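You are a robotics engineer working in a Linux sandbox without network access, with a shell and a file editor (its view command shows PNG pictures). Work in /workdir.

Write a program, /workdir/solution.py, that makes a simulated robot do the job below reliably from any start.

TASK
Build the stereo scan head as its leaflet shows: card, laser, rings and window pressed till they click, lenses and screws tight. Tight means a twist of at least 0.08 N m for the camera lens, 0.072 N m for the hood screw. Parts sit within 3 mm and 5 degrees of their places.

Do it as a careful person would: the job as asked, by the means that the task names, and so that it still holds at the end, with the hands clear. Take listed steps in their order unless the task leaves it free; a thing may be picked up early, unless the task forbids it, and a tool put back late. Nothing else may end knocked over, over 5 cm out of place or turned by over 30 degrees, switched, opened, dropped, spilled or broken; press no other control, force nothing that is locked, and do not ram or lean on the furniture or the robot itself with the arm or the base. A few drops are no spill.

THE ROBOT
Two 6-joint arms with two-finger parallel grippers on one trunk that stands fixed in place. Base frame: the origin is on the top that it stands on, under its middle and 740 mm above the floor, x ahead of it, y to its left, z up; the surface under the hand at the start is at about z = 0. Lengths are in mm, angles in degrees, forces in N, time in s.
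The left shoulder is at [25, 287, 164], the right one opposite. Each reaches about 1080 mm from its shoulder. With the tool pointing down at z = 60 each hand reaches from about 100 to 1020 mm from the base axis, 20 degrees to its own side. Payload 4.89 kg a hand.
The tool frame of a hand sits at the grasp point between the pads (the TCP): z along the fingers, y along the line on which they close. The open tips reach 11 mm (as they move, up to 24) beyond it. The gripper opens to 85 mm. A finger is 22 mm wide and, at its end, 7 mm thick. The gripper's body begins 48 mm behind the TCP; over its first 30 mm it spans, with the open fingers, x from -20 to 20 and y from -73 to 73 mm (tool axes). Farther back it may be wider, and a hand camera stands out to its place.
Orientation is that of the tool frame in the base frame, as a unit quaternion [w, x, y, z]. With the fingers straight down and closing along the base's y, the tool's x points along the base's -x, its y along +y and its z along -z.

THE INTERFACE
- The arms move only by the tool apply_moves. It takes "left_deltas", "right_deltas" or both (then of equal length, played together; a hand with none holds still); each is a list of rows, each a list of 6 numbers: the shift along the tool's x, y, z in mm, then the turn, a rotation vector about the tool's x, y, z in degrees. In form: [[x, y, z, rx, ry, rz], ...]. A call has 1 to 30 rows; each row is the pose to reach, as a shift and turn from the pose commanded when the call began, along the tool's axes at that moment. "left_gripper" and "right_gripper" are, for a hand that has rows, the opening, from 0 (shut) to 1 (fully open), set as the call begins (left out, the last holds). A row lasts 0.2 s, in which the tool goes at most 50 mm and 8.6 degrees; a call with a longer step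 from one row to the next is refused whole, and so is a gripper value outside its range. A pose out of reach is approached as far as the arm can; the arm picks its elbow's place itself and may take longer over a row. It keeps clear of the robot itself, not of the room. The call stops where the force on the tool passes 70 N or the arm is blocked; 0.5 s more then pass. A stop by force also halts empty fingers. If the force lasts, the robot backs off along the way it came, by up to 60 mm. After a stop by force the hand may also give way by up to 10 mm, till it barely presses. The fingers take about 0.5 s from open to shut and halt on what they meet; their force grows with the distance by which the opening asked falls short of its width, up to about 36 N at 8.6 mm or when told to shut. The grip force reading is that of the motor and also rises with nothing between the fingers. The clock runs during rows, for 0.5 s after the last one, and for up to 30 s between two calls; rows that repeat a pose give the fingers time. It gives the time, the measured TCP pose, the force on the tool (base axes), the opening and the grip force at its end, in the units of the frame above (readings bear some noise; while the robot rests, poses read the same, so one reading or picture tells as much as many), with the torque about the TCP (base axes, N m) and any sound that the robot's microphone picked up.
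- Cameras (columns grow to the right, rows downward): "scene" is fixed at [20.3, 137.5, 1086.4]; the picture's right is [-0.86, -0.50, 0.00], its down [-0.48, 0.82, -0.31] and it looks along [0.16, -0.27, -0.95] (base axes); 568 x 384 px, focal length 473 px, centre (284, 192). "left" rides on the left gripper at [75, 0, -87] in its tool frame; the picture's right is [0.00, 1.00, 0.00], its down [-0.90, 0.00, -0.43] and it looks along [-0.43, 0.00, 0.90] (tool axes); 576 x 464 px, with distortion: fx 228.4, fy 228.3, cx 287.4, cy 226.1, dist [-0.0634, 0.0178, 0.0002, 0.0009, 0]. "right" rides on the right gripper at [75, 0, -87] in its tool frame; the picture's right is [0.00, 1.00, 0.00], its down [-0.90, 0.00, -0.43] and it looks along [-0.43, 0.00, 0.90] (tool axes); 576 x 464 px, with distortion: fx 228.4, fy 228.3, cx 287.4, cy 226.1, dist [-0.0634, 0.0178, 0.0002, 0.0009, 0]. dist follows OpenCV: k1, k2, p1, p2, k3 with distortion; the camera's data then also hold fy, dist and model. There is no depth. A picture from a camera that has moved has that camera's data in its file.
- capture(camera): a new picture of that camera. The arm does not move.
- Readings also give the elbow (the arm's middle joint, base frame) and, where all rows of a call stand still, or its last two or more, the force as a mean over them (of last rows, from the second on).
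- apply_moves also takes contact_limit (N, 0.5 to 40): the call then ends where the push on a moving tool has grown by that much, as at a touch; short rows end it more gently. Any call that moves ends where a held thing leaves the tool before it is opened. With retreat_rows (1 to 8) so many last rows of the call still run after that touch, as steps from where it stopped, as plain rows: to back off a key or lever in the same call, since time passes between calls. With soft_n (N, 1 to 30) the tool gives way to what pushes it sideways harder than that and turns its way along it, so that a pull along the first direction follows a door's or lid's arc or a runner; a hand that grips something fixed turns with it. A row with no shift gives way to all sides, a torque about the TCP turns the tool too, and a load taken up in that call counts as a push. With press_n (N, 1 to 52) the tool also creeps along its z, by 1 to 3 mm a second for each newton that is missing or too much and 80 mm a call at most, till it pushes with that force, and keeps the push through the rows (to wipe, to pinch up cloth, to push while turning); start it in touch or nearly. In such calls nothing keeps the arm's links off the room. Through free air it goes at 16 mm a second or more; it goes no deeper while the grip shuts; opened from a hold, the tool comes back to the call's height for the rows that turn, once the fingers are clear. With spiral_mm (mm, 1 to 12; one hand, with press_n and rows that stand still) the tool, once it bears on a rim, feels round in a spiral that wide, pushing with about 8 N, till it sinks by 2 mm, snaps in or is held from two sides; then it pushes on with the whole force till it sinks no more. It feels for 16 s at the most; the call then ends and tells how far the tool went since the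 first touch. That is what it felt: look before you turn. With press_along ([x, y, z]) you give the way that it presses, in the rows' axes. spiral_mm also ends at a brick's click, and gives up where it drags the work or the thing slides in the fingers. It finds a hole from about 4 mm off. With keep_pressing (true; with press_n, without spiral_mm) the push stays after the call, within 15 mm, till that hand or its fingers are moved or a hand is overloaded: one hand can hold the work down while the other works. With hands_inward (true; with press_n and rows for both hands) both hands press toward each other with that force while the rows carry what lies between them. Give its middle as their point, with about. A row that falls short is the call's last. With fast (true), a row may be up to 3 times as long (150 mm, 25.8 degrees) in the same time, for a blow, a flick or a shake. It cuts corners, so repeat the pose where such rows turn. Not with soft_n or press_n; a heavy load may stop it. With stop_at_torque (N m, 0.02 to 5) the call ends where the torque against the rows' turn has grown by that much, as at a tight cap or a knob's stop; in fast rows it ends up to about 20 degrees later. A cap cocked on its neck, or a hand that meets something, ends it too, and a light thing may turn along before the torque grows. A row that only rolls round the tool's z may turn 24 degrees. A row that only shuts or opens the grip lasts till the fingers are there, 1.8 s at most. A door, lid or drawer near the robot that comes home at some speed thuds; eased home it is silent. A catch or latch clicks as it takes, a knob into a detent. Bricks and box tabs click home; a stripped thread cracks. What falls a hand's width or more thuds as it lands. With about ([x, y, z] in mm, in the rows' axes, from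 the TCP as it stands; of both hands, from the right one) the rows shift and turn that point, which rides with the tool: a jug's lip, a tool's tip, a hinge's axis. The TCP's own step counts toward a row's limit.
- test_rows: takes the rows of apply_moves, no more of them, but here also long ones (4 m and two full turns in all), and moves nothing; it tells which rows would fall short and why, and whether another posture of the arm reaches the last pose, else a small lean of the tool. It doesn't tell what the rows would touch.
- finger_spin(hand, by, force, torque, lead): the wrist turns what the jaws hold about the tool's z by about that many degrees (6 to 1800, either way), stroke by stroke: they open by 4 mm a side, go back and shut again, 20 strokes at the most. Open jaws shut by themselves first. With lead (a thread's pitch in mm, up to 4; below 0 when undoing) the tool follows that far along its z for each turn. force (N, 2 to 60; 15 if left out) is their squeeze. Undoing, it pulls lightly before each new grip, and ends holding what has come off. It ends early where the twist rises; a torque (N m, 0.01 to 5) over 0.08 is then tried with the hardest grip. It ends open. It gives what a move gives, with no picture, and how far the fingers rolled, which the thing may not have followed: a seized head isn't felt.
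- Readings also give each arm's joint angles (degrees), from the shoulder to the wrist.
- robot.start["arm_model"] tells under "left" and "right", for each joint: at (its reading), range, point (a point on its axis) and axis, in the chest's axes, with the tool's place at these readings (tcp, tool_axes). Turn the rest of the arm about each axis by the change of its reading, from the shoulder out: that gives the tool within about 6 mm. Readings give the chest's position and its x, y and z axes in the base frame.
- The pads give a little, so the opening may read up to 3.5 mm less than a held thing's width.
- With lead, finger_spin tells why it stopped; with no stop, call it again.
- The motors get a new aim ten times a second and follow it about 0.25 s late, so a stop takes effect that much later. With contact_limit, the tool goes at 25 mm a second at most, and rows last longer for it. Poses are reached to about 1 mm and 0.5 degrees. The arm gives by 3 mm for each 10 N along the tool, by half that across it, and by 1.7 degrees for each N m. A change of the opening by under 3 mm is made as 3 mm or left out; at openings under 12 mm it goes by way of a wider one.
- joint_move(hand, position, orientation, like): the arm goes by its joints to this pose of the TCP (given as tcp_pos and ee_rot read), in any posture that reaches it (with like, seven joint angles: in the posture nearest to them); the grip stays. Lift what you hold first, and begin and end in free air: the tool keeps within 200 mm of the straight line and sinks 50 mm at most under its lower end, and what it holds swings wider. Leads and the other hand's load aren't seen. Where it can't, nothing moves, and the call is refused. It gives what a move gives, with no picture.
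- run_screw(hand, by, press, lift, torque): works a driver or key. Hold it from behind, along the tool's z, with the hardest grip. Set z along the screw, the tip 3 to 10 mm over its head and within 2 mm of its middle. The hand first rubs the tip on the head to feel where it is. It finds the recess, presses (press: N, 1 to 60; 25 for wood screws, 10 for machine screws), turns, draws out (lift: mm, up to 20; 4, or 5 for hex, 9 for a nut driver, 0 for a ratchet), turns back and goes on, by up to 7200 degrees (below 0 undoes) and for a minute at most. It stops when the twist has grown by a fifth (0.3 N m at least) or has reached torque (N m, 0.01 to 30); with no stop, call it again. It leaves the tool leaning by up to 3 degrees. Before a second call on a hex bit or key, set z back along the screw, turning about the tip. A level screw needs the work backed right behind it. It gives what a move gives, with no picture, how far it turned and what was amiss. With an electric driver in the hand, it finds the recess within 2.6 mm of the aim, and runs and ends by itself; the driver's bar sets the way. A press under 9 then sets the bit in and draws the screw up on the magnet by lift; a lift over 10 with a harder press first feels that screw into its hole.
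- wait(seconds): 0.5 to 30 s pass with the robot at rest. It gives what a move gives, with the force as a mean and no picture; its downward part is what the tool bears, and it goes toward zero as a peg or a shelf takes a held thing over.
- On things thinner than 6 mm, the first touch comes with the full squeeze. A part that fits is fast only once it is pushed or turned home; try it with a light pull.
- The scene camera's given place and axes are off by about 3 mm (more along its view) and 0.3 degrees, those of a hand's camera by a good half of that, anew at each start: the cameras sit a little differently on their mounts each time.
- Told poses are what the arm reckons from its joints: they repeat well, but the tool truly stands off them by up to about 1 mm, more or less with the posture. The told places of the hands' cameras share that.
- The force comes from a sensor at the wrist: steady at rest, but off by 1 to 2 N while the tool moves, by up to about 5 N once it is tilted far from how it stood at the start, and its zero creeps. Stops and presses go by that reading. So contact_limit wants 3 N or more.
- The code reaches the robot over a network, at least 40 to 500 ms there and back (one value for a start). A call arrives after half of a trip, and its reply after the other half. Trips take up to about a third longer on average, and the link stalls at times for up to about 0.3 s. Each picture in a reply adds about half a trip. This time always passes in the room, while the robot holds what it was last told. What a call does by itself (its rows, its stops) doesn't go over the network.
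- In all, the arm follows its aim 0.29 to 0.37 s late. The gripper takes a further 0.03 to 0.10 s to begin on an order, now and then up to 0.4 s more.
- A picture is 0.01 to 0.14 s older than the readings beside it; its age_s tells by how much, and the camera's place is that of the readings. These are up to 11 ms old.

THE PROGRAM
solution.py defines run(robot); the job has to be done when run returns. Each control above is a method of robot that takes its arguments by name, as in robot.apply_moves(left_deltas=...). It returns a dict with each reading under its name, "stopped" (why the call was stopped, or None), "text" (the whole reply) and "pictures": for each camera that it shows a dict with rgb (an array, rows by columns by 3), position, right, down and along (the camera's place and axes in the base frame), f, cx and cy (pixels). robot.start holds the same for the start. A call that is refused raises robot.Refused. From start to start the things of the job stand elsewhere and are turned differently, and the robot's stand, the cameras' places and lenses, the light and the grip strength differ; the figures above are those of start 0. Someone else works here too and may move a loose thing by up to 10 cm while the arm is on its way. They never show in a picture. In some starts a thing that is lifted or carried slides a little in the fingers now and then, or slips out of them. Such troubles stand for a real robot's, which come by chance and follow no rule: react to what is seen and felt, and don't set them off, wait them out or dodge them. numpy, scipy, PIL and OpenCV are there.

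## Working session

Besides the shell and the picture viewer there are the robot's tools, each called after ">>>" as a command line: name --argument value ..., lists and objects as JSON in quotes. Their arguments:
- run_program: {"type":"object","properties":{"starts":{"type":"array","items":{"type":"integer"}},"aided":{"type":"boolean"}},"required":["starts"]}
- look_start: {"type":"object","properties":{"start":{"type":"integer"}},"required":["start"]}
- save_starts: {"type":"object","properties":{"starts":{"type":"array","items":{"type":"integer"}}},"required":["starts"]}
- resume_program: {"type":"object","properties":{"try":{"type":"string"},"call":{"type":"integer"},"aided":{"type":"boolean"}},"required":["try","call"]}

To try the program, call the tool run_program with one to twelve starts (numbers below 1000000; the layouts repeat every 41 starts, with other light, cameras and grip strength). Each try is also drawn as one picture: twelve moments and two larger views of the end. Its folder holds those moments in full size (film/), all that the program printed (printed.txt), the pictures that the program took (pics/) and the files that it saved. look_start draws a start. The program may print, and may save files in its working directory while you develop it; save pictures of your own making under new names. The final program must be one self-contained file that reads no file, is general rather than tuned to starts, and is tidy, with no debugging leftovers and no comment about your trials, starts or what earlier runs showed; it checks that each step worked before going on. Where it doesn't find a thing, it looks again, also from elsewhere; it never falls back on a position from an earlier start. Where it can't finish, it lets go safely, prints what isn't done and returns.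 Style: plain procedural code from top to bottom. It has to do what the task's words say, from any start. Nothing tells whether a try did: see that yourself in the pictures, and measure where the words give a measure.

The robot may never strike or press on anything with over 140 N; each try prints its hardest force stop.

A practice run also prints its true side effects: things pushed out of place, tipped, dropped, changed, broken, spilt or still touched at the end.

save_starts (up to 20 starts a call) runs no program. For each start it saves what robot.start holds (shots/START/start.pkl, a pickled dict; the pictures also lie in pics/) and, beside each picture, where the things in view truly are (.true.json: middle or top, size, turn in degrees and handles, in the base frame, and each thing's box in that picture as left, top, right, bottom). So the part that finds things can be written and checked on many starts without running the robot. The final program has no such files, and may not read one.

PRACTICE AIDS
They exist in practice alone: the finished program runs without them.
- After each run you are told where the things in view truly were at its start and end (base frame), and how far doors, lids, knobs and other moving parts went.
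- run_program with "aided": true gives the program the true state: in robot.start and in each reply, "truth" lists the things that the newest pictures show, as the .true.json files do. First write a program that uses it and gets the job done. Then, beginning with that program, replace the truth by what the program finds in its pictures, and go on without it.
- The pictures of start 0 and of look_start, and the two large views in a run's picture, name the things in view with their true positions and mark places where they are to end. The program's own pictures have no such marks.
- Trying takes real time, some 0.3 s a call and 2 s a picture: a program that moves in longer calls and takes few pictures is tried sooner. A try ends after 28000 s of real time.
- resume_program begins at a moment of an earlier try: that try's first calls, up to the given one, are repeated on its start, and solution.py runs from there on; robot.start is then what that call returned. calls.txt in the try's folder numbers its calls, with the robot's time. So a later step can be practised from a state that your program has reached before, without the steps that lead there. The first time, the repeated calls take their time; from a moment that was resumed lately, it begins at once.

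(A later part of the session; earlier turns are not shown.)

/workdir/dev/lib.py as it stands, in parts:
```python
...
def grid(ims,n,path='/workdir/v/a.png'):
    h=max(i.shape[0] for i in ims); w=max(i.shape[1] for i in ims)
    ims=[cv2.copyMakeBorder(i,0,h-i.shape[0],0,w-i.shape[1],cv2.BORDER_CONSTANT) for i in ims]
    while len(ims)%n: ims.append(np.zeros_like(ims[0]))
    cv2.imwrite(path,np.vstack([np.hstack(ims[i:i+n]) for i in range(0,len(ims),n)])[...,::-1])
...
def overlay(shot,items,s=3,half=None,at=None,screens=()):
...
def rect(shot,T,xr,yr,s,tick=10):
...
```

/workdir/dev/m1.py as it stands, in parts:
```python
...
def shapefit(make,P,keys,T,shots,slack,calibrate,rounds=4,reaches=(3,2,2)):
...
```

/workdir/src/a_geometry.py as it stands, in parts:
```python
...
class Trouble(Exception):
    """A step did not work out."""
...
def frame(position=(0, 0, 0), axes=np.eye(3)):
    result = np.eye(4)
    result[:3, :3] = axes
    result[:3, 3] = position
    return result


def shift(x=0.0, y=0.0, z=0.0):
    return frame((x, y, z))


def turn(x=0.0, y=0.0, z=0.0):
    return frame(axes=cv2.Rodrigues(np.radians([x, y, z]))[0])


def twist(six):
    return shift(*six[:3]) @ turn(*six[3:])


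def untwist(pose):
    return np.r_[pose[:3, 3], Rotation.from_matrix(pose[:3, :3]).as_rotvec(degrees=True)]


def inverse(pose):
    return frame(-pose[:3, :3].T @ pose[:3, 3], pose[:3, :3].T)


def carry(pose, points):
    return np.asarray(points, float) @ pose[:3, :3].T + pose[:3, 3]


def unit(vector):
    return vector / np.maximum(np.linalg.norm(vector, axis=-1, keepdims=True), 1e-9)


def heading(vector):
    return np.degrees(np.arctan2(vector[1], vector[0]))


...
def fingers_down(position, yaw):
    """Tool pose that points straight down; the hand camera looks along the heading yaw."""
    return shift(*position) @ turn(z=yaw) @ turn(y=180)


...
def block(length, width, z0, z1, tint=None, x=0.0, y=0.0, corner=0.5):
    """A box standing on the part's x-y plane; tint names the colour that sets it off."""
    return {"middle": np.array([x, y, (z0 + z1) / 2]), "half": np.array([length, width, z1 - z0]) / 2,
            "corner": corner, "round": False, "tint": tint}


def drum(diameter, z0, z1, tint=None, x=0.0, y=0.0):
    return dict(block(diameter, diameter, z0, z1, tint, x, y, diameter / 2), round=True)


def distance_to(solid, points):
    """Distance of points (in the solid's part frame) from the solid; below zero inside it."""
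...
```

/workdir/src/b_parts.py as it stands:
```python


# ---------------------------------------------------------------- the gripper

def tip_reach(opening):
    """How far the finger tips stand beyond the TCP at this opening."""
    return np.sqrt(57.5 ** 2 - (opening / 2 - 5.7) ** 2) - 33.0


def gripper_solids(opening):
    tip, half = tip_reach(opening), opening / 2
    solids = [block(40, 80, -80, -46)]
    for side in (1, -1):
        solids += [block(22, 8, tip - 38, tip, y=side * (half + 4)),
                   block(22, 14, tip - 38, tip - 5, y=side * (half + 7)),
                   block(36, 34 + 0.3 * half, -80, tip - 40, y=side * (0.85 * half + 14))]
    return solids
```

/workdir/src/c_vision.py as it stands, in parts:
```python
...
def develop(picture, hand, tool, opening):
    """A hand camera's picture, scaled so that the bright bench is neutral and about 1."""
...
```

View /workdir/v/a.png

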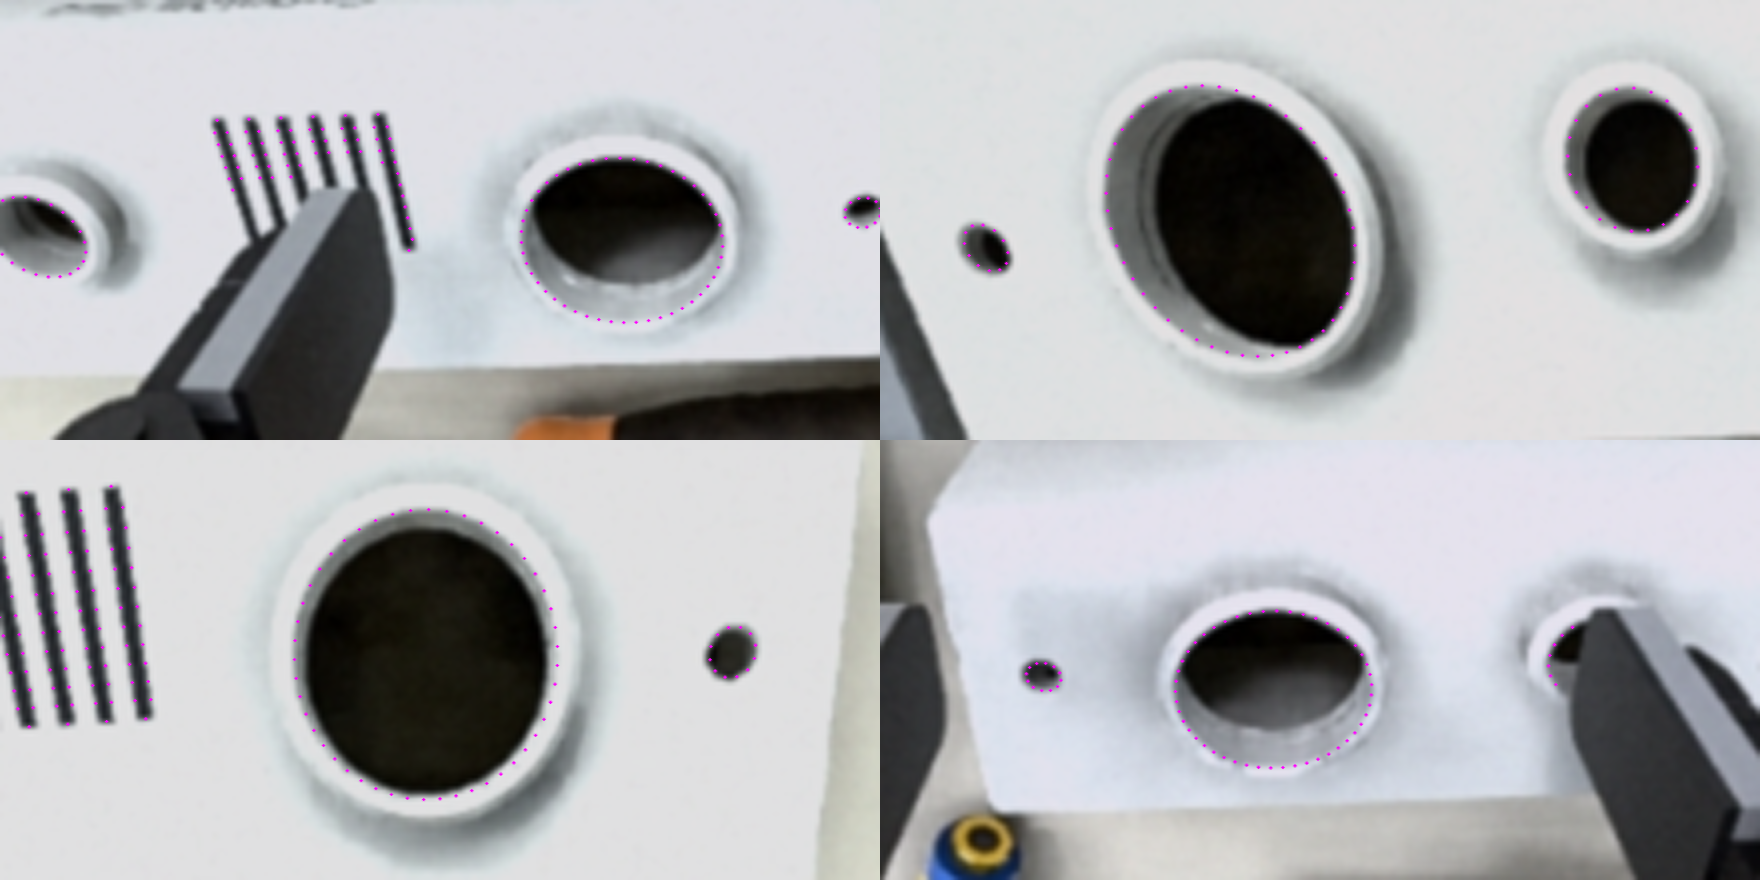

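View /workdir/v/b.png

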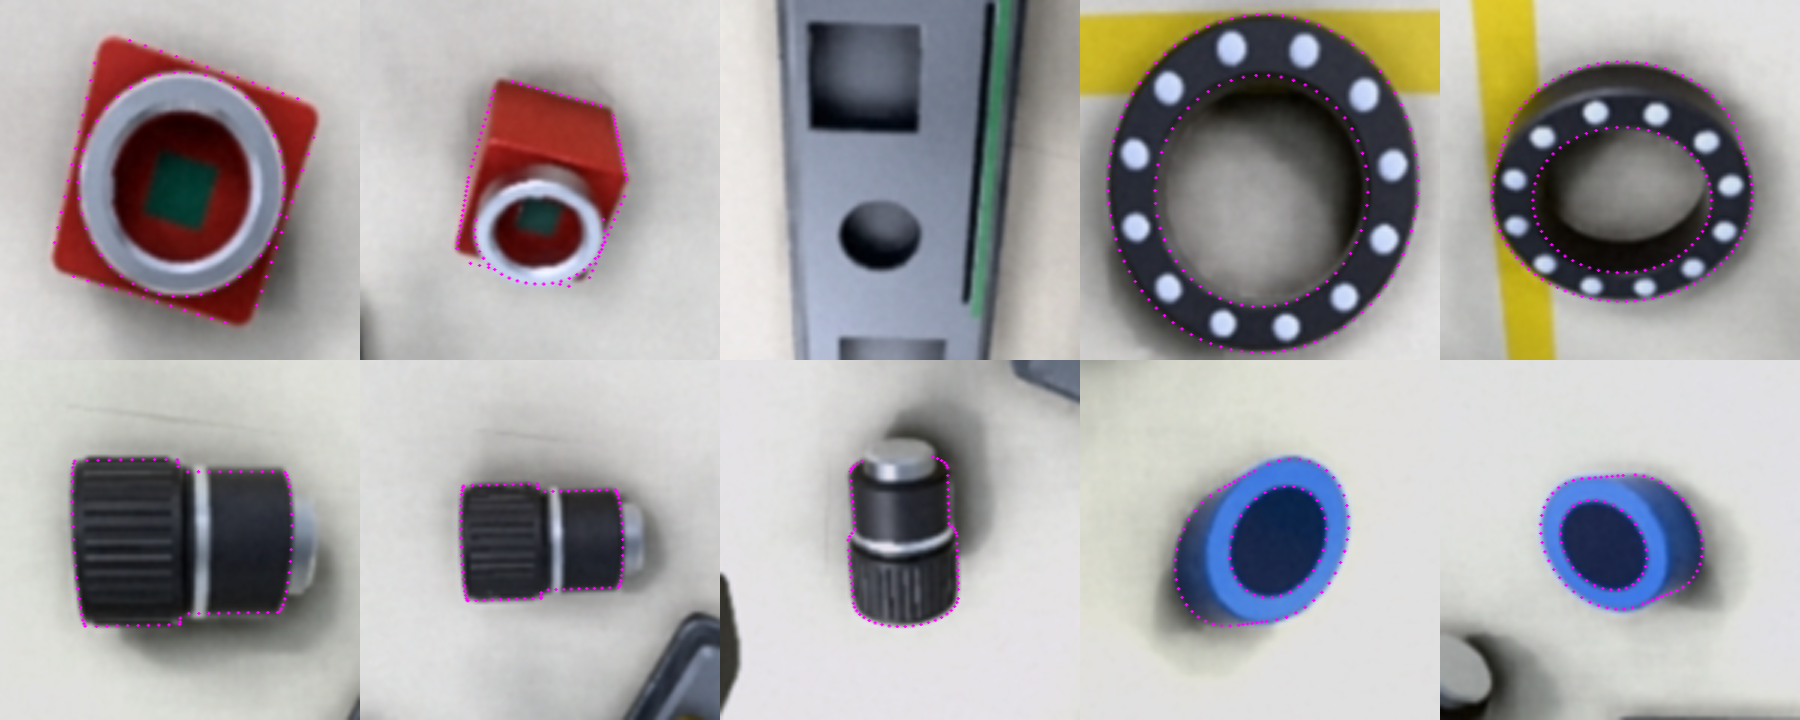

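```bash
cd /workdir
cat >> src/b_parts.py <<'EOF'


def gripper_balls(opening):
    """The hand as balls (x, y, z, radius) in its tool frame."""
    tip, half = tip_reach(opening), opening / 2
    knuckle = np.array([58.0, -62 - 0.27 * opening])
    joint = np.array([half + 20, tip - 48])
    balls = [(0, 0, -150, 40), (0, 0, -122, 40), (0, 0, -72, 26), (0, 24, -82, 24), (0, -24, -82, 24),
             (80, 0, -99, 21), (55, 0, -112, 12), (-45, 0, -112, 21), (-45, 0, -94, 21)]
    for side in (1, -1):
        for x in (-7.5, 0, 7.5):
            balls.append((x, side * (half + 3.7), tip - 3.7, 3.7))
        for x, back in itertools.product((-4.5, 4.5), (12, 22, 32)):
            balls.append((x, side * (half + 7.2), tip - back, 7.2))
        for x in (-8, 8):
            balls += [(x, side * (half + 8), tip - 47, 11), (x, side * (half / 2 + 10), tip / 2 - 58, 11)]
        for share in (0, 0.5, 1):
            y, z = joint + share * (knuckle - joint)
            balls.append((0, side * y, z, 12))
    return np.array(balls, float)


# ---------------------------------------------------------------- the things of the job
# A part's frame has its origin under its middle, and z up as it sits in the finished head.

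DECK, LEDGE, HOOD_TOP, BOSS_TOP = 14.0, 6.0, 43.3, 49.2
CAMERA_X, SCREW_X, SINK_AT, LASER_AT, SLOT_Y = 68.0, 104.0, (-22.0, -8.0), (20.0, -4.0), 19.3

MODELS = {
    "chassis": {
        "solids": [block(234, 58, 0, LEDGE, "dark", corner=5), block(224, 50, LEDGE, DECK),
                   *[drum(10.5, DECK, 46, "yellow", side * SCREW_X) for side in (1, -1)]],
        "marks": [*[block(29.8, 29.8, 0, DECK, "dark", side * CAMERA_X) for side in (1, -1)],
                  block(25.8, 25.8, 0, DECK, "dark", *SINK_AT), drum(20.8, 0, DECK, "dark", *LASER_AT),
                  block(80.8, 2.3, 0, DECK, "dark", 0, SLOT_Y),
                  *[drum(5, 0, 46, "dark", side * SCREW_X) for side in (1, -1)]]},
    "hood": {
        "solids": [block(234, 58, 0, HOOD_TOP, corner=2), drum(19.5, HOOD_TOP, BOSS_TOP, None, *LASER_AT),
                   *[drum(35, HOOD_TOP, BOSS_TOP, None, side * CAMERA_X) for side in (1, -1)]],
        "marks": [*[block(1.9, 24, 0, HOOD_TOP, "dark", -34 + 4.8 * i, -8, 0.1) for i in range(6)],
                  *[drum(5.4, 0, HOOD_TOP, "dark", side * SCREW_X) for side in (1, -1)],
                  *[drum(29.2, 0, BOSS_TOP, "dark", side * CAMERA_X) for side in (1, -1)],
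                  drum(14.6, 0, BOSS_TOP, "dark", *LASER_AT)]},
    "holder": {
        "solids": [block(110, 90, 0, 16, "dark", corner=6)],
        "marks": [drum(5, 0, 16, "dark", side * 25, -22) for side in (1, -1)]},
    "card": {"solids": [block(80, 1.6, 0, 37, "green", corner=0.1), block(26, 4, 14, 34, None, 0, -2.8)]},
    "sink": {"solids": [block(25, 25, 0, 34, "yellow")]},
    "laser": {"solids": [drum(20, 0, 22, "blue"), drum(20, 22, 30, "yellow"), drum(20, 30, 38, "blue"),
                         drum(14, 38, 42, "yellow")]},
    "module": {"solids": [block(29, 29, 0, 28, "red", corner=1.5), drum(25, 28, 36, "light")]},
    "screw": {"solids": [drum(4.5, 0, 21, "dark"), drum(9, 21, 26, "dark")]},
    "lens": {"solids": [drum(16, 0, 5.5), drum(23.5, 5.5, 23.8, "dark"), drum(27.2, 23.8, 41, "dark")]},
    "ring": {"solids": [drum(52, 0, 11.8, "dark")], "marks": [drum(35.5, 0, 11.8, "light")]},
    "window": {"solids": [drum(26, 0, 15.4, "blue")], "marks": [drum(18, 0, 15.4, "dark")]},
    "driver": {"solids": [drum(6, 0, 100, "dark"), drum(24, 100, 124, "red"), drum(30, 124, 188, "dark"),
                          drum(30, 188, 204, "red")]},
    "leaflet": {"solids": [block(420, 193, 0, 265)]},
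}


def balls_of(model):
    """A carried thing as balls (x, y, z, radius) in its own frame."""
    balls = []
    for solid in model["solids"]:
        radius = min(solid["half"].min(), 8.0) if not solid["round"] else min(solid["half"].min(), 14.0)
        room = solid["half"] - radius
        spots = [np.linspace(-r, r, int(np.ceil(2 * r / max(2 * radius, 14))) + 1) for r in room]
        for spot in itertools.product(*spots):
            across = np.hypot(spot[0], spot[1])
            scale = min(1.0, room[0] / across) if solid["round"] and across else 1.0
            balls.append([*(solid["middle"] + np.array(spot) * (scale, scale, 1)), radius])
    return np.array(balls)
EOF
cat > src/d_motion.py <<'EOF'


# ---------------------------------------------------------------- what the program knows

now = {}                                    # the latest readings
aim = {}                                    # the pose last commanded for each tool
held = {hand: None for hand in HANDS}       # the thing in each hand
things = []                                 # kind, pose, state ("loose", "held", "fitted") and grasp
bench = {"fixtures": [], "clutter": None}   # obstacles that are not part of the job
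chance = np.random.default_rng(0)


def take_in(reply):
    now.update(reply)
    return reply


def tool(hand):
    w, x, y, z = now[hand + "_ee_rot"]
    return frame(now[hand + "_tcp_pos"], Rotation.from_quat([x, y, z, w]).as_matrix())


def joints(hand):
    return np.delete(np.array(now[hand + "_joint angles"], float), 2)


def opening(hand):
    return float(now[hand + "_width"])


def pose_of(thing):
    for hand in HANDS:
        if held[hand] is thing:
            return tool(hand) @ thing["grasp"]
    return thing["pose"]


# ---------------------------------------------------------------- the arms
# The left arm is the mirror image of the right one, so the formulas are those of the right.

MIRROR = {"left": np.diag([1.0, -1.0, 1.0, 1.0]), "right": np.eye(4)}
SHOULDER = np.array([60.0, -420.0, 164.0])
UPPER_ARM, FOREARM, SIDESTEP, WRIST, HAND = 425.0, 392.0, 134.0, 100.0, 242.0
JOINT_LOW = np.array([-166, -90, 8, -60, 14, -170])
JOINT_HIGH = np.array([166, 108, 160, 268, 166, 170])
PARKS = np.array([[-35, -15, 85, 70, 90, 0], [-150, 0, 50, 50, 90, 0], [-90, 0, 50, 50, 90, 0]], float)
TRUNK = [drum(84, 0, 60), block(165, 50, 60, 104, x=-25), block(36, 36, 104, 1500)]


def solve_arm(hand, pose):
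    """Joint angles that put the tool at pose (elbow up), or None."""
    pose = MIRROR[hand] @ pose @ MIRROR[hand]
    across, along = pose[:3, 0], pose[:3, 2]
    wrist = pose[:3, 3] - HAND * along - SHOULDER
    radius = np.hypot(wrist[0], wrist[1])
    if radius < SIDESTEP + 20:
        return None
    pan = np.arctan2(wrist[1], wrist[0]) - np.arcsin(SIDESTEP / radius)
    out, side = np.array([np.cos(pan), np.sin(pan), 0]), np.array([-np.sin(pan), np.cos(pan), 0])
    pitch = np.arctan2(-along @ out, -along[2])
    link = np.cos(pitch) * out - np.sin(pitch) * UP
    ahead, high = (wrist - WRIST * link) @ out, (wrist - WRIST * link)[2]
    bend = (ahead ** 2 + high ** 2 - UPPER_ARM ** 2 - FOREARM ** 2) / (2 * UPPER_ARM * FOREARM)
    if abs(bend) > 1:
        return None
    elbow = np.arccos(bend)
    lift = np.arctan2(ahead, high) - np.arctan2(FOREARM * np.sin(elbow), UPPER_ARM + FOREARM * bend)
    roll = np.arctan2(across @ np.cross(link, along), -across @ link)
    angles = np.degrees([pan, lift, elbow, lift + elbow - pitch, np.arccos(np.clip(along @ side, -1, 1)), roll])
    return angles if (angles > JOINT_LOW).all() and (angles < JOINT_HIGH).all() else None


def place_arm(hand, postures):
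    """For each row of joint angles: the tool's pose, and the arm's links as balls."""
    pan, lift, elbow, nod, swing, roll = np.radians(np.atleast_2d(postures)).T[..., None]
    out = np.hstack([np.cos(pan), np.sin(pan), 0 * pan])
    side = np.cross(UP, out)
    upper = UPPER_ARM * (np.sin(lift) * out + np.cos(lift) * UP)
    lower = FOREARM * (np.sin(lift + elbow) * out + np.cos(lift + elbow) * UP)
    pitch = lift + elbow - nod
    link = np.cos(pitch) * out - np.sin(pitch) * UP
    along = np.cos(swing) * side - np.sin(swing) * (np.sin(pitch) * out + np.cos(pitch) * UP)
    across = np.sin(roll) * np.cross(link, along) - np.cos(roll) * link
    first = SHOULDER + upper + lower
    last = first + SIDESTEP * side + WRIST * link
    poses = np.tile(np.eye(4), (len(out), 1, 1))
    poses[:, :3] = np.stack([across, np.cross(along, across), along, last + HAND * along], -1)
    balls = [(SHOULDER + 0 * out - down * UP, 72) for down in (0, 60, 120)]
    balls += [(SHOULDER + step * side, 64) for step in (70, 115, 152)]
    balls += [(SHOULDER + 138 * side + share * upper, 54) for share in np.linspace(0.14, 0.86, 7)]
    balls += [(SHOULDER + step * side + upper, 66) for step in (10, 75, 145)]
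    balls += [(SHOULDER + 7 * side + upper + share * lower, 48) for share in np.linspace(0.15, 0.88, 7)]
    balls += [(first + step * side, 46) for step in (-12, 35, 85)]
    balls += [(last + step * link, 46) for step in (-115, -70, -35)]
    balls += [(last + step * along, 44) for step in (-20, 20, 60)]
    centres = np.stack([centre for centre, _ in balls], 1) @ MIRROR[hand][:3, :3]
    return MIRROR[hand] @ poses @ MIRROR[hand], centres, np.array([radius for _, radius in balls], float)


def arm_balls(hand, postures, width, load=None):
    """Centres and radii of the links, the hand and its load, and the number of link balls."""
    poses, centres, radii = place_arm(hand, postures)
    local = gripper_balls(width)
    if load is not None:
        extra = balls_of(MODELS[load["kind"]])
        local = np.vstack([local, np.c_[carry(load["grasp"], extra[:, :3]), extra[:, 3]]])
    riding = np.einsum("nij,kj->nki", poses[:, :3, :3], local[:, :3]) + poses[:, None, :3, 3]
    return np.concatenate([centres, riding], 1), np.r_[radii, local[:, 3]], len(radii)


def gaps(centres, radii, others, other_radii):
    """Least distance between two sets of balls, for each posture."""
    square = ((centres ** 2).sum(-1)[..., None] + (others ** 2).sum(-1)[..., None, :]
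              - 2 * centres @ np.swapaxes(others, -1, -2))
    return (np.sqrt(np.maximum(square, 0)) - radii[:, None] - other_radii).min((-1, -2))


def clearance(hand, postures, width=None, load="held", skip=(), partner="present"):
    """Free space (mm) round the arm in each posture, less the margin that its links need."""
    load = held[hand] if isinstance(load, str) else load
    centres, radii, links = arm_balls(hand, postures, opening(hand) if width is None else width, load)
    padded = radii + np.where(np.arange(len(radii)) < links, 6, np.clip(radii - 8, 0, 4))
    free = [(centres[:, 3:, 2] - padded[3:] + np.where(radii[3:] < 8, 25, 0)).min(1),
            gaps(centres[:, links - 3:], radii[links - 3:], centres[:, :16], radii[:16]) - 12,
            gaps(centres[:, links:], radii[links:], centres[:, 16:links - 6], radii[16:links - 6]) - 8]
    if partner is not None:
        other = OTHER[hand]
        posture = joints(other) if isinstance(partner, str) else partner
        theirs, their_radii, _ = arm_balls(other, posture, opening(other), held[other])
        free.append(gaps(centres, padded, theirs[0], their_radii) - 12)
    obstacles = [(thing["pose"], MODELS[thing["kind"]]["solids"], 0) for thing in things
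                 if thing["state"] in ("loose", "fitted") and not any(thing is s for s in skip)]
    obstacles += [(np.eye(4), TRUNK, 4), *[(pose, solids, 4) for pose, solids in bench["fixtures"]]]
    for pose, solids, margin in obstacles:
        local = carry(inverse(pose), centres[:, 3:])
        free += [(distance_to(solid, local) - padded[3:]).min(1) - margin for solid in solids]
    if bench["clutter"] is not None:
        free.append((clutter_distance(centres[:, 3:]) - padded[3:]).min(1))
    return np.min(free, axis=0)


def between(start, end, step=3.0):
    return np.linspace(start, end, int(np.abs(end - start).max() / step) + 2)


def plan(hand, goal):
    """Postures from the present one to goal that keep clear of everything, or None."""
    start = joints(hand)
    ends = clearance(hand, np.array([start, goal]))

    def passable(a, b):
        path = between(a, b, 1.5)
        far = [np.abs(path - end).max(1) for end in (start, goal)]
        need = np.minimum(14, np.minimum(*[min(free, 14) - 1.5 + 0.7 * f for free, f in zip(ends, far)]))
        return all((clearance(hand, path[i::4]) >= need[i::4]).all() for i in (2, 0, 1, 3) if len(path) > i)

    if passable(start, goal):
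        return [start, goal]
    trees = [[[start]], [[goal]]]
    poses = place_arm(hand, np.array([start, goal]))[0]
    raised = [solve_arm(hand, shift(z=rise) @ pose) for rise in (50, 110, 200) for pose in poses]
    for attempt in range(260):
        if attempt < len(raised):
            via = raised[attempt]
        else:
            via = start + chance.uniform() * (goal - start)
            via += chance.normal(size=6) * (25, 18, 25, 20, 12, 50) * chance.uniform(0.3, 1.5)
            via = np.clip(via - (0, 8, 8, 16, 0, 0), JOINT_LOW, JOINT_HIGH)
        if via is None or clearance(hand, via)[0] < 14:
            continue
        reached = []
        for tree in trees:
            nearest = sorted(tree, key=lambda branch: np.abs(branch[-1] - via).sum())[:3]
            branch = next((branch for branch in nearest if passable(branch[-1], via)), None)
            if branch is not None:
                tree.append(branch + [via])
                reached.append(tree[-1])
        if len(reached) == 2:
            route = reached[0] + reached[1][-2::-1]
            for i in range(len(route) - 2, 0, -1):
                if passable(route[i - 1], route[i + 1]):
                    del route[i]
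            return route
    return None


# ---------------------------------------------------------------- moving

def play(robot, hand, poses, **options):
    """Run the tool through these poses, one row each. Returns the last reply."""
    while poses:
        rows = [untwist(inverse(aim[hand]) @ pose) for pose in poses[:30]]
        wide = [i for i, row in enumerate(rows) if np.linalg.norm(row[3:]) > 150]
        rows = rows[:wide[0]] if wide else rows
        reply = take_in(robot.apply_moves(**{hand + "_deltas": np.round(rows, 3).tolist()}, **options))
        aim[hand], poses = poses[len(rows) - 1], poses[len(rows):]
        if reply["stopped"] or np.linalg.norm(aim[hand][:3, 3] - tool(hand)[:3, 3]) > 12:
            aim[hand] = tool(hand)
            break
    return reply


def straight(start, end, speed):
    """Poses along the straight line from start to end, at speed (mm/s) or a little less."""
    change = untwist(inverse(start) @ end)
    count = int(max(np.linalg.norm(change[:3]) / (0.2 * speed), np.linalg.norm(change[3:]) / 8)) + 1
    return [start @ twist(change * (i + 1) / count) for i in range(count)]


def glide(robot, hand, goal, speed=120, **options):
    return play(robot, hand, straight(aim[hand], goal, speed), **options)


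def arrived(hand, goal):
    error = untwist(inverse(goal) @ tool(hand))
    return np.linalg.norm(error[:3]) < 4 and np.linalg.norm(error[3:]) < 2


def follow(robot, hand, route, last):
    """Go through the postures of a route, easing in and out, and end at the pose last."""
    dense = np.vstack([between(a, b, 0.5) for a, b in zip(route, route[1:])])
    poses = place_arm(hand, dense)[0]
    turned = Rotation.from_matrix(np.swapaxes(poses[:-1, :3, :3], 1, 2) @ poses[1:, :3, :3]).magnitude()
    effort = np.maximum.reduce([np.linalg.norm(np.diff(poses[:, :3, 3], axis=0), axis=1) / 40,
                                np.degrees(turned) / 7.2, np.abs(np.diff(dense, axis=0)).max(1) / 10])
    done = np.r_[0, np.cumsum(effort)]
    pace = np.ones(int(np.ceil(done[-1])) + 2)
    pace[[0, -1]] = 0.4
    marks = np.cumsum(pace)[:-1] / pace.sum() * done[-1]
    stops = np.array([np.interp(marks, done, column) for column in dense.T]).T
    play(robot, hand, [*place_arm(hand, stops)[0], last])


def travel(robot, hand, goal):
    """Take the tool to the pose goal by a free way; the other arm steps aside if it must."""
    posture = solve_arm(hand, goal)
    if posture is None:
        raise Trouble(f"the {hand} hand cannot reach a pose")
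    for _ in range(3):
        give_way(robot, OTHER[hand], [posture])
        route = plan(hand, posture)
        if route is None:
            park(robot, OTHER[hand], PARKS[1])
            route = plan(hand, posture)
        if route is None:
            break
        follow(robot, hand, route, goal)
        if arrived(hand, goal):
            return
        aim[hand] = tool(hand)
        glide(robot, hand, shift(z=30) @ aim[hand])
    raise Trouble(f"the {hand} hand finds no free way")


def park(robot, hand, posture=PARKS[0]):
    if np.abs(joints(hand) - posture).max() < 3:
        return
    route = plan(hand, posture)
    if route is None:
        raise Trouble(f"the {hand} hand finds no way aside")
    follow(robot, hand, route, place_arm(hand, posture)[0][0])


def room_left(hand, posture, postures):
    """How far this arm, in posture, stays from the other one in its postures."""
    mine, radii, _ = arm_balls(hand, posture, 85)
    theirs, their_radii, _ = arm_balls(OTHER[hand], np.array(postures), 85)
    return gaps(theirs, their_radii, mine[0], radii).min()


def give_way(robot, hand, postures):
    """Park this arm if it stands where the other one, in these postures, has to be."""
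    way = np.vstack([between(joints(OTHER[hand]), postures[0], 8), postures])
    if room_left(hand, joints(hand), way) < 50:
        room = [min(room_left(hand, posture, way), 50) for posture in PARKS]
        park(robot, hand, PARKS[int(np.argmax(room))])


def set_grip(robot, hand, width):
    """Open or shut the fingers to width (mm) and wait till they are there."""
    return play(robot, hand, [aim[hand]], **{hand + "_gripper": float(np.clip(width / 85, 0, 1))})


def snap(robot, hand):
    picture = robot.capture(camera=hand)["pictures"][hand]
    return develop(picture, hand, tool(hand), opening(hand))
EOF
cat > dev/dbg.py <<'EOF'
"""development wrapper: logging robot, truth helpers"""
exec(open('/workdir/dev/lib.py').read())
NAMES={'scan head chassis':'chassis','copper heat sink':'sink','camera module':'module','scan head hood':'hood','circuit card':'card','laser module':'laser','camera lens':'lens','lamp ring':'ring','laser window':'window','cross screwdriver':'driver','hood screw':'screw','card and screw holder':'holder'}
STD=('clock','left_tcp','right_tcp','left_ee','right_ee','left_ft','right_ft','left_wrist','right_wrist','left_width','right_width','left_finger','right_finger','left_joint','right_joint','left_elbow','right_elbow','chest','left joints allow','right joints allow')
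LOG=open('log.txt','a',buffering=1)
def log(*a): print(*a,file=LOG)
SHOTS=[]; TRUTH={}
class Spy:
    def __init__(s,r): s.r=r; s.start=r.start; s.Refused=r.Refused; s.n=0
    def __getattr__(s,name):
        f=getattr(s.r,name)
        def call(**k):
            s.n+=1; r=f(**k)
            if 'truth' in r: TRUTH['last']=r['truth']
            if name in('capture','test_rows'): return r
            hs=[h for h in HANDS if h+'_deltas' in k or k.get('hand')==h] or HANDS
            extra=' | '.join(l for l in r['text'].split('\n') if not l.startswith(STD) and not l.startswith('truth'))
            opts={a:(len(b) if a.endswith('deltas') else b) for a,b in k.items()}
            log(f"#{s.n} {r['clock']} {name} {opts}",*[f"{h[0]}:{r[h+'_tcp_pos']} F{r[h+'_ft_force']} w{r[h+'_width']}" for h in hs],extra,'STOP:'+str(r['stopped']) if r['stopped'] else '')
            return r
        return call
_snap=snap
def snap(robot,hand):
    s=_snap(robot,hand); s['n']=robot.n; s['tools']={h:tool(h) for h in HANDS}; s['openings']={h:opening(h) for h in HANDS}
    s['by']=sys._getframe(1).f_code.co_name; s['truth']=TRUTH.get('last'); s['mount']={h:mount[h].copy() for h in HANDS}
    os.makedirs('sh',exist_ok=True); pickle.dump(dict(s,rgb=s['rgb'].astype(np.float16)),open(f"sh/{robot.n:04d}.pkl",'wb'))
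    log(f"#{robot.n} snap {hand} by {s['by']}")
    return s
def fmt(T): return f"{T[:3,3]} z{T[:3,2].round(3).tolist()} yaw {heading(T[:3,0]):.1f}"
def truth_of(start):
    seen={}
    for c in ['scene','left','right']:
        for t in json.load(open(f'/workdir/shots/{start}/pics/000_{c}.true.json'))['things']: seen[(t['name'],tuple(t['centre']))]=t
    return list(seen.values())
def wedge(x,y,yaw):
    T=shift(x,y,0)@turn(z=yaw+90)
    return (T@shift(-96.5,0,0)@turn(y=27),[block(20,420,0,297,x=10)])
def save_state(robot,tag):
    pickle.dump(dict(n=robot.n,things=things,held={h:next((i for i,t in enumerate(things) if t is held[h]),None) for h in HANDS},mount=mount,aim=aim,bench=bench),open(f'state_{tag}.pkl','wb')); log('STATE',tag,'call',robot.n)
def load_state(robot,path):
    d=pickle.load(open(path,'rb')); things[:]=d['things']; mount.update(d['mount']); aim.update(d['aim']); bench.update(d['bench']); robot.n=d['n']
    for h in HANDS: held[h]=None if d['held'][h] is None else things[d['held'][h]]
EOF
cat >> dev/lib.py <<'EOF'
def lsh(run,n=None):
    run=sorted(glob.glob(f'/workdir/runs/{run}*'))[-1]
    out=[]
    for f in sorted(glob.glob(run+'/sh/*.pkl')):
        if n is not None and int(f[-8:-4]) not in n: continue
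        s=pickle.load(open(f,'rb')); s['rgb']=s['rgb'].astype(np.float32); out.append(s)
    return out
EOF
cat > solution.py <<'EOF'
exec(open('/workdir/dev/dbg.py').read())
def run(robot):
    robot=Spy(robot); take_in(robot.start)
    for h in HANDS: aim[h]=tool(h)
    bench['fixtures']=[wedge(642,-100,-90)]
    for t in truth_of(8):
        k=NAMES.get(t['name'])
        if k and t['tilt']<10 and k!='driver': things.append(dict(kind=k,state='loose',pose=shift(*t['centre'][:2],t['foot_top_z'][0])@turn(z=t['yaw'])))
    t0=time.time()
    def at(h,t,yaw,back,z):
        p=fingers_down((t[0],t[1],z),yaw)@shift(x=-back)
        try: travel(robot,h,p); snap(robot,h)
        except Trouble as e: log('TROUBLE',e)
    h='left'
    for yaw,back,z in [(0,60,70),(90,0,80),(-90,0,80),(-170,0,80)]: at(h,(320,-96),yaw,back,z)
    for yaw,back,z in [(0,60,60),(0,-30,60),(-90,0,70),(-170,-40,60),(-170,60,60)]: at(h,(420,-304),yaw,back,z)
    for yaw,back,z in [(-44,0,20),(46,0,20),(-134,60,20),(-44,70,20)]: at(h,(526,-360),yaw,back,z)
    for yaw,back,z in [(-113,60,45),(-23,0,40),(-113,0,40)]: at(h,(500,-240),yaw,back,z)
    for yaw,back,z in [(-170,60,60),(0,0,60)]: at(h,(496,-50),yaw,back,z)
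    for yaw,back,z in [(-126,60,55),(-126,-20,55),(-36,-20,55),(-80,-20,55)]: at(h,(88,-236),yaw,back,z)
    h='right'
    for yaw,back,z in [(0,60,70),(90,0,80),(-90,0,80),(170,0,80)]: at(h,(320,-96),yaw,back,z)
    # guard vs model near the trunk
    travel(robot,'left',fingers_down((150,150,200),0))
    for p,yaw in [((16,81,30),-90),((16,70,30),-90),((16,60,30),-90),((16,81,30),90),((16,100,30),0),((16,120,30),0),((83,-44,30),0),((83,-44,30),-170),((83,-44,30),-90),((92,5,30),-170),((80,5,30),-170),((70,5,30),-170),((100,5,30),-90),((120,5,30),-90),((140,5,30),-90),((40,-195,30),-90),((40,-195,30),-170)]:
        g=fingers_down(p,yaw); q=solve_arm('left',g)
        far=shift(*(unit(np.array([p[0],p[1],0.]))*120),100)@g
        r=robot.test_rows(left_deltas=[list(untwist(inverse(aim['left'])@x)) for x in (shift(200,200,200)@frame(axes=g[:3,:3]),far,g)])
        print(p,yaw,None if q is None else clearance('left',q).round(1),r['text'][:130])
    print(time.time()-t0,now['clock'])
EOF
```

```text
(no output)
```

>>> run_program --starts '[8]'

```text
start 8: the program crashed; ended at 152 s after 64 calls; force stops 0; side effects: none; picture: runs/006_start8/film.png
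truly, at the start (base frame, mm): scan head chassis middle [320.0, -96.0, 23.0], turned -91.0 degrees; copper heat sink middle [88.0, -236.0, 17.0], turned 144.0 degrees; camera module middle [248.0, 71.0, 18.0], turned -16.0 degrees; camera module middle [191.0, -19.0, 18.0], turned 64.0 degrees; scan head hood middle [405.0, -100.0, 25.0], turned -87.0 degrees; circuit card middle [435.0, -304.0, 22.0], turned -89.0 degrees; laser module middle [500.0, -240.0, 10.0], turned 157.0 degrees; camera lens middle [279.0, -256.0, 13.0], turned 112.0 degrees; camera lens middle [116.0, -101.0, 13.0], turned -50.0 degrees; hood screw middle [526.0, -360.0, 3.0], turned -134.0 degrees; lamp ring middle [535.0, 195.0, 6.0], turned -47.0 degrees; hood screw middle [511.0, -300.0, 3.0], turned -179.0 degrees; lamp ring middle [128.0, 69.0, 6.0], turned 146.0 degrees; laser window middle [246.0, -193.0, 8.0], turned -149.0 degrees; scan head leaflet middle [642.0, -100.0, 133.0], turned -90.0 degrees; cross screwdriver middle [496.0, -64.0, 15.0], turned -82.0 degrees
truly, at the end (base frame, mm): scan head chassis middle [320.0, -96.0, 23.0], turned -91.0 degrees; copper heat sink middle [88.0, -236.0, 17.0], turned 144.0 degrees; camera module middle [248.0, 71.0, 18.0], turned -16.0 degrees; camera module middle [191.0, -19.0, 18.0], turned 64.0 degrees; scan head hood middle [405.0, -100.0, 25.0], turned -87.0 degrees; laser module middle [500.0, -240.0, 10.0], turned 157.0 degrees; camera lens middle [279.0, -256.0, 13.0], turned 112.0 degrees; camera lens middle [116.0, -101.0, 13.0], turned -50.0 degrees; lamp ring middle [535.0, 195.0, 6.0], turned -47.0 degrees; lamp ring middle [128.0, 69.0, 6.0], turned 146.0 degrees; laser window middle [246.0, -193.0, 8.0], turned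 -149.0 degrees; cross screwdriver middle [496.0, -64.0, 15.0], turned -82.0 degrees; green heel post middle [261.0, 222.0, 37.0], turned -90.0 degrees; thumb screw middle [323.0, 222.0, 39.0], turned -90.0 degrees; card and screw holder middle [413.0, -304.0, 8.0], turned -89.0 degrees; thumb screw middle [323.0, 278.0, 39.0], turned -90.0 degrees
Traceback (most recent call last):
  File "solution.py", line 27, in run
    far=shift(*(unit(np.array([p[0],p[1],0.]))*120),100)@g
        ~~~~~^^^^^^^^^^^^^^^^^^^^^^^^^^^^^^^^^^^^^^^^^^^
TypeError: shift() takes from 0 to 3 positional arguments but 4 were given
```

```bash
cd /workdir/dev; cut -c1-150 ../runs/006_start8/log.txt | grep -v snap | head -50 | awk 'NR%4==0 || /TROUBLE|STOP|short/'; cat > m3.py <<'EOF'
from m1 import *
SH=lsh('006'); print(len(SH),[s['n'] for s in SH])
T=shift(320,-96,0)@turn(z=-91)
for h in HANDS:
    sh=[s for s in SH if s['hand']==h][:4]
    T2,share,n=fit(MODELS['chassis'],T,sh,[3,3,0,0,0,2],reaches=(10,7,4,3,2,2),calibrate=True); print(h,share,n,T2[:3,3],heading(T2[:3,0]),untwist(mount[h]))
pickle.dump(mount,open('m8b.pkl','wb'))
pts=[(435,-304,22)]*5+[(526,-360,3)]*4+[(500,-240,10)]*3+[(496,-64,15)]*2+[(88,-236,17)]*4
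ims=[overlay(s,[],*((6,(30,30)) if 5<=i<9 else (3,(60,60)) if i>8 else (2,(90,90))),at=p) for i,(s,p) in enumerate(zip(SH[4:],pts))]
grid(ims[:12]+ims[14:],4)
EOF
python3 m3.py
```

```text
#6 14.4 apply_moves {'left_deltas': 5} l:[319.9, -96.4, 80.2] F[0.2, -0.5, 0.1] w85.2  
#13 28.1 apply_moves {'left_deltas': 6} l:[389.6, -304.2, 60.1] F[-0.1, 0.0, -0.5] w85.2  
#21 42.1 apply_moves {'right_deltas': 8} r:[429.8, -515.6, 466.0] F[-0.2, 0.0, -0.6] w85.2  
TROUBLE the left hand cannot reach a pose
TROUBLE the left hand cannot reach a pose
#29 62.0 apply_moves {'left_deltas': 3} l:[475.8, -295.1, 48.4] F[-2.9, 6.7, 16.9] w86.8  
#35 73.6 apply_moves {'left_deltas': 16} l:[500.0, -239.8, 40.1] F[-0.4, 0.0, -0.2] w85.2  
#42 90.5 apply_moves {'right_deltas': 23} r:[-220.4, -735.4, 598.2] F[0.9, 0.5, 0.2] w85.2  
#48 105.3 apply_moves {'left_deltas': 15} l:[71.5, -223.3, 54.7] F[-0.2, -0.1, 0.1] w85.2  
#54 126.0 apply_moves {'right_deltas': 14} r:[380.1, -95.9, 69.7] F[-0.1, 0.2, -0.2] w85.2  
#61 143.3 apply_moves {'right_deltas': 22} r:[320.3, -95.9, 79.7] F[0.2, 0.5, 0.3] w85.2  
24 [2, 4, 7, 9, 12, 14, 16, 18, 20, 23, 25, 30, 34, 36, 38, 41, 45, 47, 49, 51, 55, 57, 60, 63]
left 0.9505090067409921 2254 [319.55 -96.12   0.  ] -91.1512824905041 [-1.02  2.6   0.08 -0.17  0.17 -0.08]
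right 0.9509143528746095 2260 [318.91 -95.71   0.  ] -91.24998958546975 [-0.34  1.42 -2.62  0.17  0.03  0.2 ]
```

View /workdir/v/a.png

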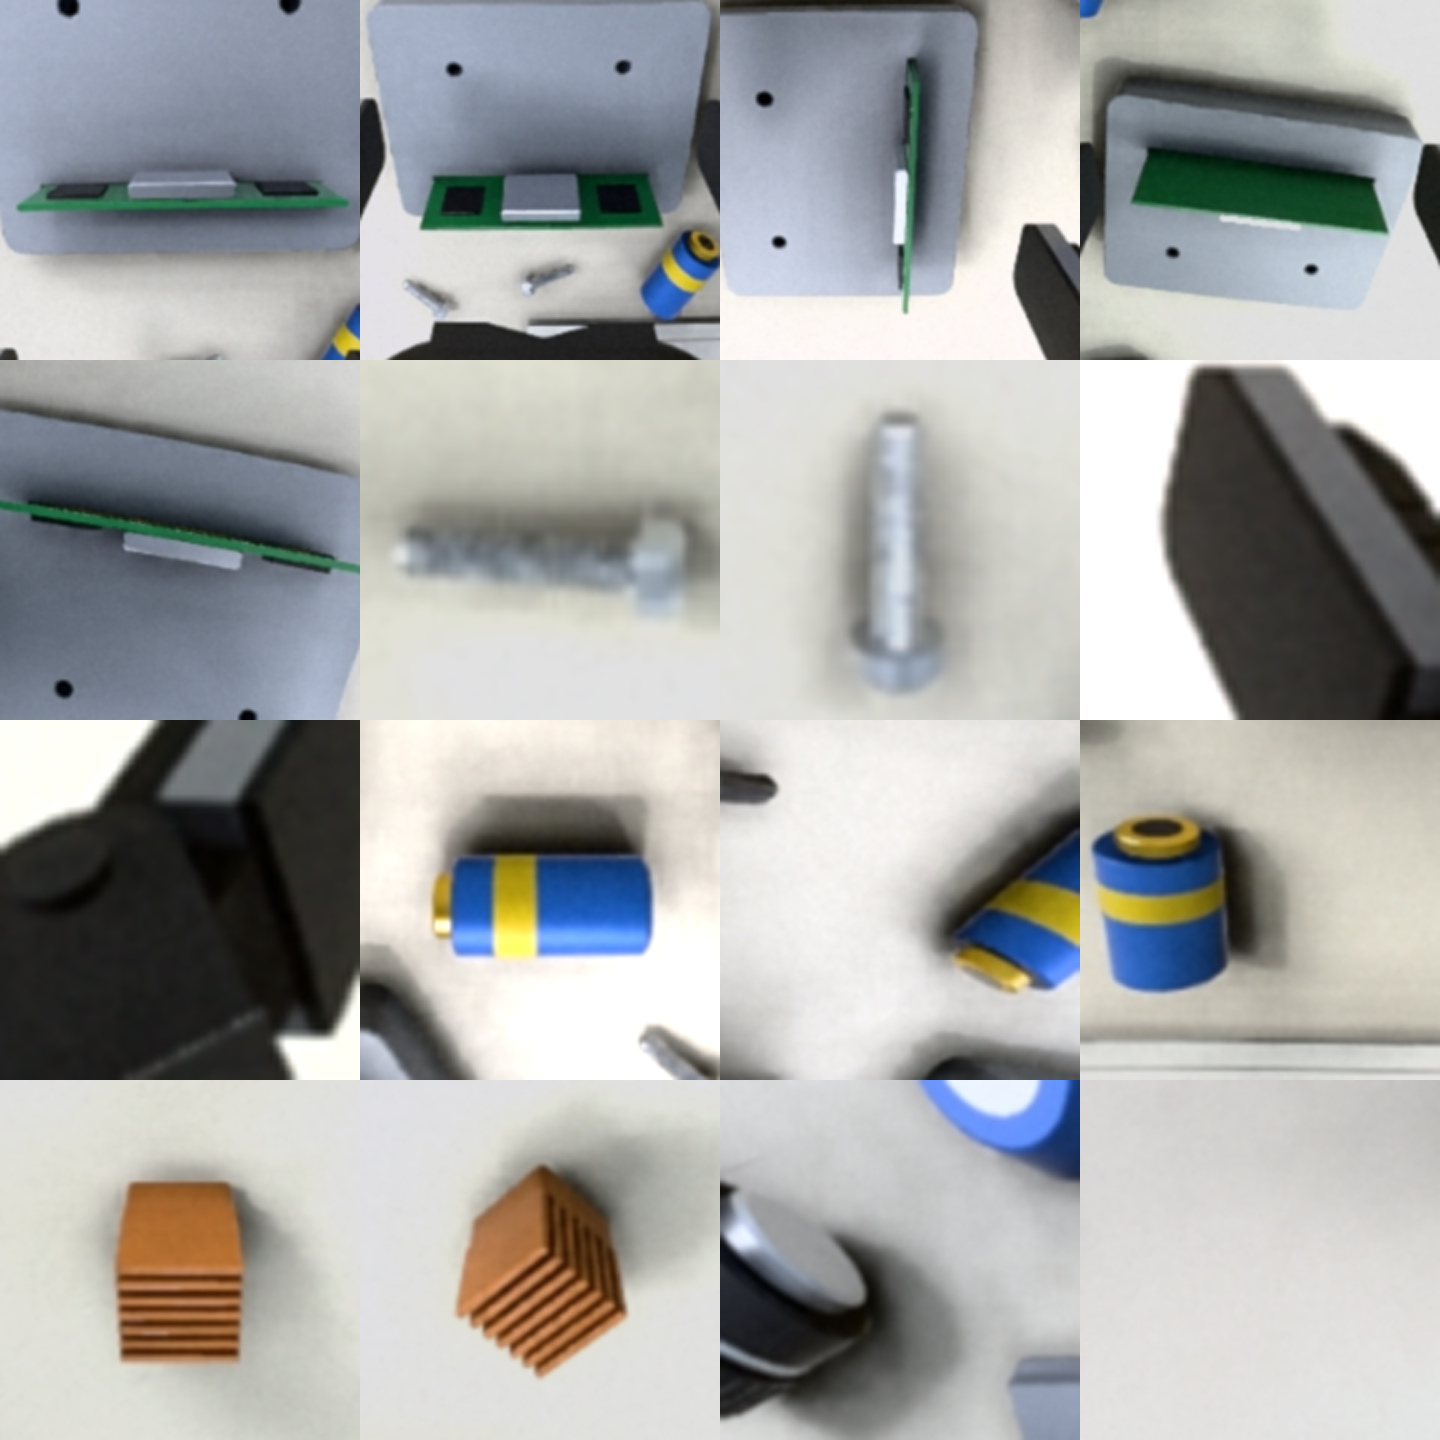

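```bash
cd /workdir/dev; cat > m4.py <<'EOF'
from m1 import *
OLD=SH
SH={s['n']:s for s in lsh('006')}
mount.update(pickle.load(open('m8b.pkl','rb')))
g=lambda *n:[SH[i] for i in n]
def holder(p): return dict(solids=[block(p['l'],p['w'],0,p['z'],'dark',corner=7)],marks=[drum(p['d'],0,p['z'],'dark',s*p['x'],p['y']) for s in(1,-1)])
P=dict(l=110,w=90,z=16,d=5,x=25,y=-22)
P,T=shapefit(holder,P,list(P),shift(413,-304,0)@turn(z=-89),g(12,14,16,18,20),[3,3,0,0,0,3],False,reaches=(8,5,3,2))
H=(holder(P),T)
def card(p): return dict(solids=[block(p['l'],p['t'],0,p['z'],'green',corner=.1),block(p['sl'],p['st'],p['s0'],p['s1'],'light',0,-p['t']/2-p['st']/2)])
P=dict(l=80,t=1.6,z=37,sl=26,st=4,s0=14,s1=33)
P,T=shapefit(card,P,['l','t','z','sl','st','s1'],shift(436,-304,4)@turn(z=-89),g(12,14,16,18,20),[3,3,0,3,3,3],False,reaches=(6,4,3,2)); print(T[:3,2],carry(inverse(H[1]),T[:3,3]))
ims=[overlay(SH[i],[(card(P),T),H],2,half=(110,90),at=T[:3,3]) for i in (14,16,18)]
ims.append(rect(SH[14],T@turn(x=90),(-45,45),(-5,45),4.8))
def laser(p): return dict(solids=[drum(p['d'],0,p['a'],'blue'),drum(p['d'],p['a'],p['b'],'yellow'),drum(p['d'],p['b'],p['c'],'blue'),drum(p['e'],p['c'],p['f'],'yellow')])
P=dict(d=20,a=22,b=30,c=38,e=14,f=42)
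P,T=shapefit(laser,P,list(P),shift(500,-240,10)@turn(z=175)@turn(y=90)@shift(z=-21),g(30,34,36,14),[3,3,0,0,0,9],False,reaches=(8,6,4,2)); print(T[:3,2])
ims+=[overlay(SH[i],[(laser(P),T)],4,half=(55,45)) for i in (30,34)]
def sink(p): return dict(solids=[block(p['l'],p['w'],0,p['z'],'red',corner=.2)])
P=dict(l=25,w=25,z=34)
P,T=shapefit(sink,P,list(P),shift(88,-236,0)@turn(z=144),g(45,47,49,51),[3,3,0,0,0,4],False,reaches=(6,4,2))
ims+=[overlay(SH[i],[(sink(P),T)],4,half=(55,45)) for i in (45,47)]
def module(p): return dict(solids=[block(p['w'],p['w'],0,p['z'],'red',corner=1.5),drum(p['ro'],p['z'],p['rz'],'light')])
P=dict(w=29,z=27,ro=25,rz=36)
P,T=shapefit(module,P,list(P),shift(248,71,0)@turn(z=-16),[OLD[i] for i in (12,13,14,6)],[3,3,0,0,0,4],False)
ims+=[overlay(OLD[i],[(module(P),T)],4,half=(55,45)) for i in (12,13)]
ims+=[rect(SH[23],shift(526,-360,3)@turn(z=-134),(-20,20),(-15,15),11,5)]
grid(ims,4)
grid([rect(SH[i],shift(496,-64,15)@turn(z=-82),(-110,110),(-22,22),7) for i in (38,41)]+[rect(OLD[3],shift(496,-64,15)@turn(z=-82),(-110,110),(-22,22),7)],1,'/workdir/v/b.png')
EOF
python3 m4.py
```

```text
share 0.44 884 bias -0.05 pose [ 413.79 -303.      0.  ] -89.1 mount [-1.02  2.6   0.08 -0.17  0.17 -0.08]
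l=112.64(0.11) w=92.10(0.10) z=16.27(0.08) d=4.97(0.12) x=26.40(0.07) y=-23.35(0.06)
share 0.56 643 bias 0.04 pose [ 436.8  -304.14    4.  ] -89.08 mount [-1.02  2.6   0.08 -0.17  0.17 -0.08]
l=78.96(0.12) t=1.60(0.08) z=37.58(0.07) sl=25.61(0.13) st=4.11(0.07) s1=35.62(0.12)
[-0.02 -0.    1.  ] [ 1.5  22.99  4.  ]
share 0.9 225 bias 0.01 pose [ 518.76 -248.36   10.  ] 157.35 mount [-1.02  2.6   0.08 -0.17  0.17 -0.08]
d=19.52(0.10) a=22.00(0.80) b=30.00(0.80) c=37.55(0.10) e=12.23(0.23) f=41.55(0.11)
[-0.92  0.39  0.  ]
share 0.72 328 bias -0.04 pose [  87.57 -236.57    0.  ] 144.57 mount [-1.02  2.6   0.08 -0.17  0.17 -0.08]
l=24.97(0.10) w=24.76(0.10) z=34.42(0.10)
share 0.67 333 bias -0.05 pose [248.39  70.75   0.  ] -16.17 mount [-1.02  2.6   0.08 -0.17  0.17 -0.08]
w=28.36(0.10) z=31.44(0.26) ro=25.44(0.09) rz=35.35(0.20)
```

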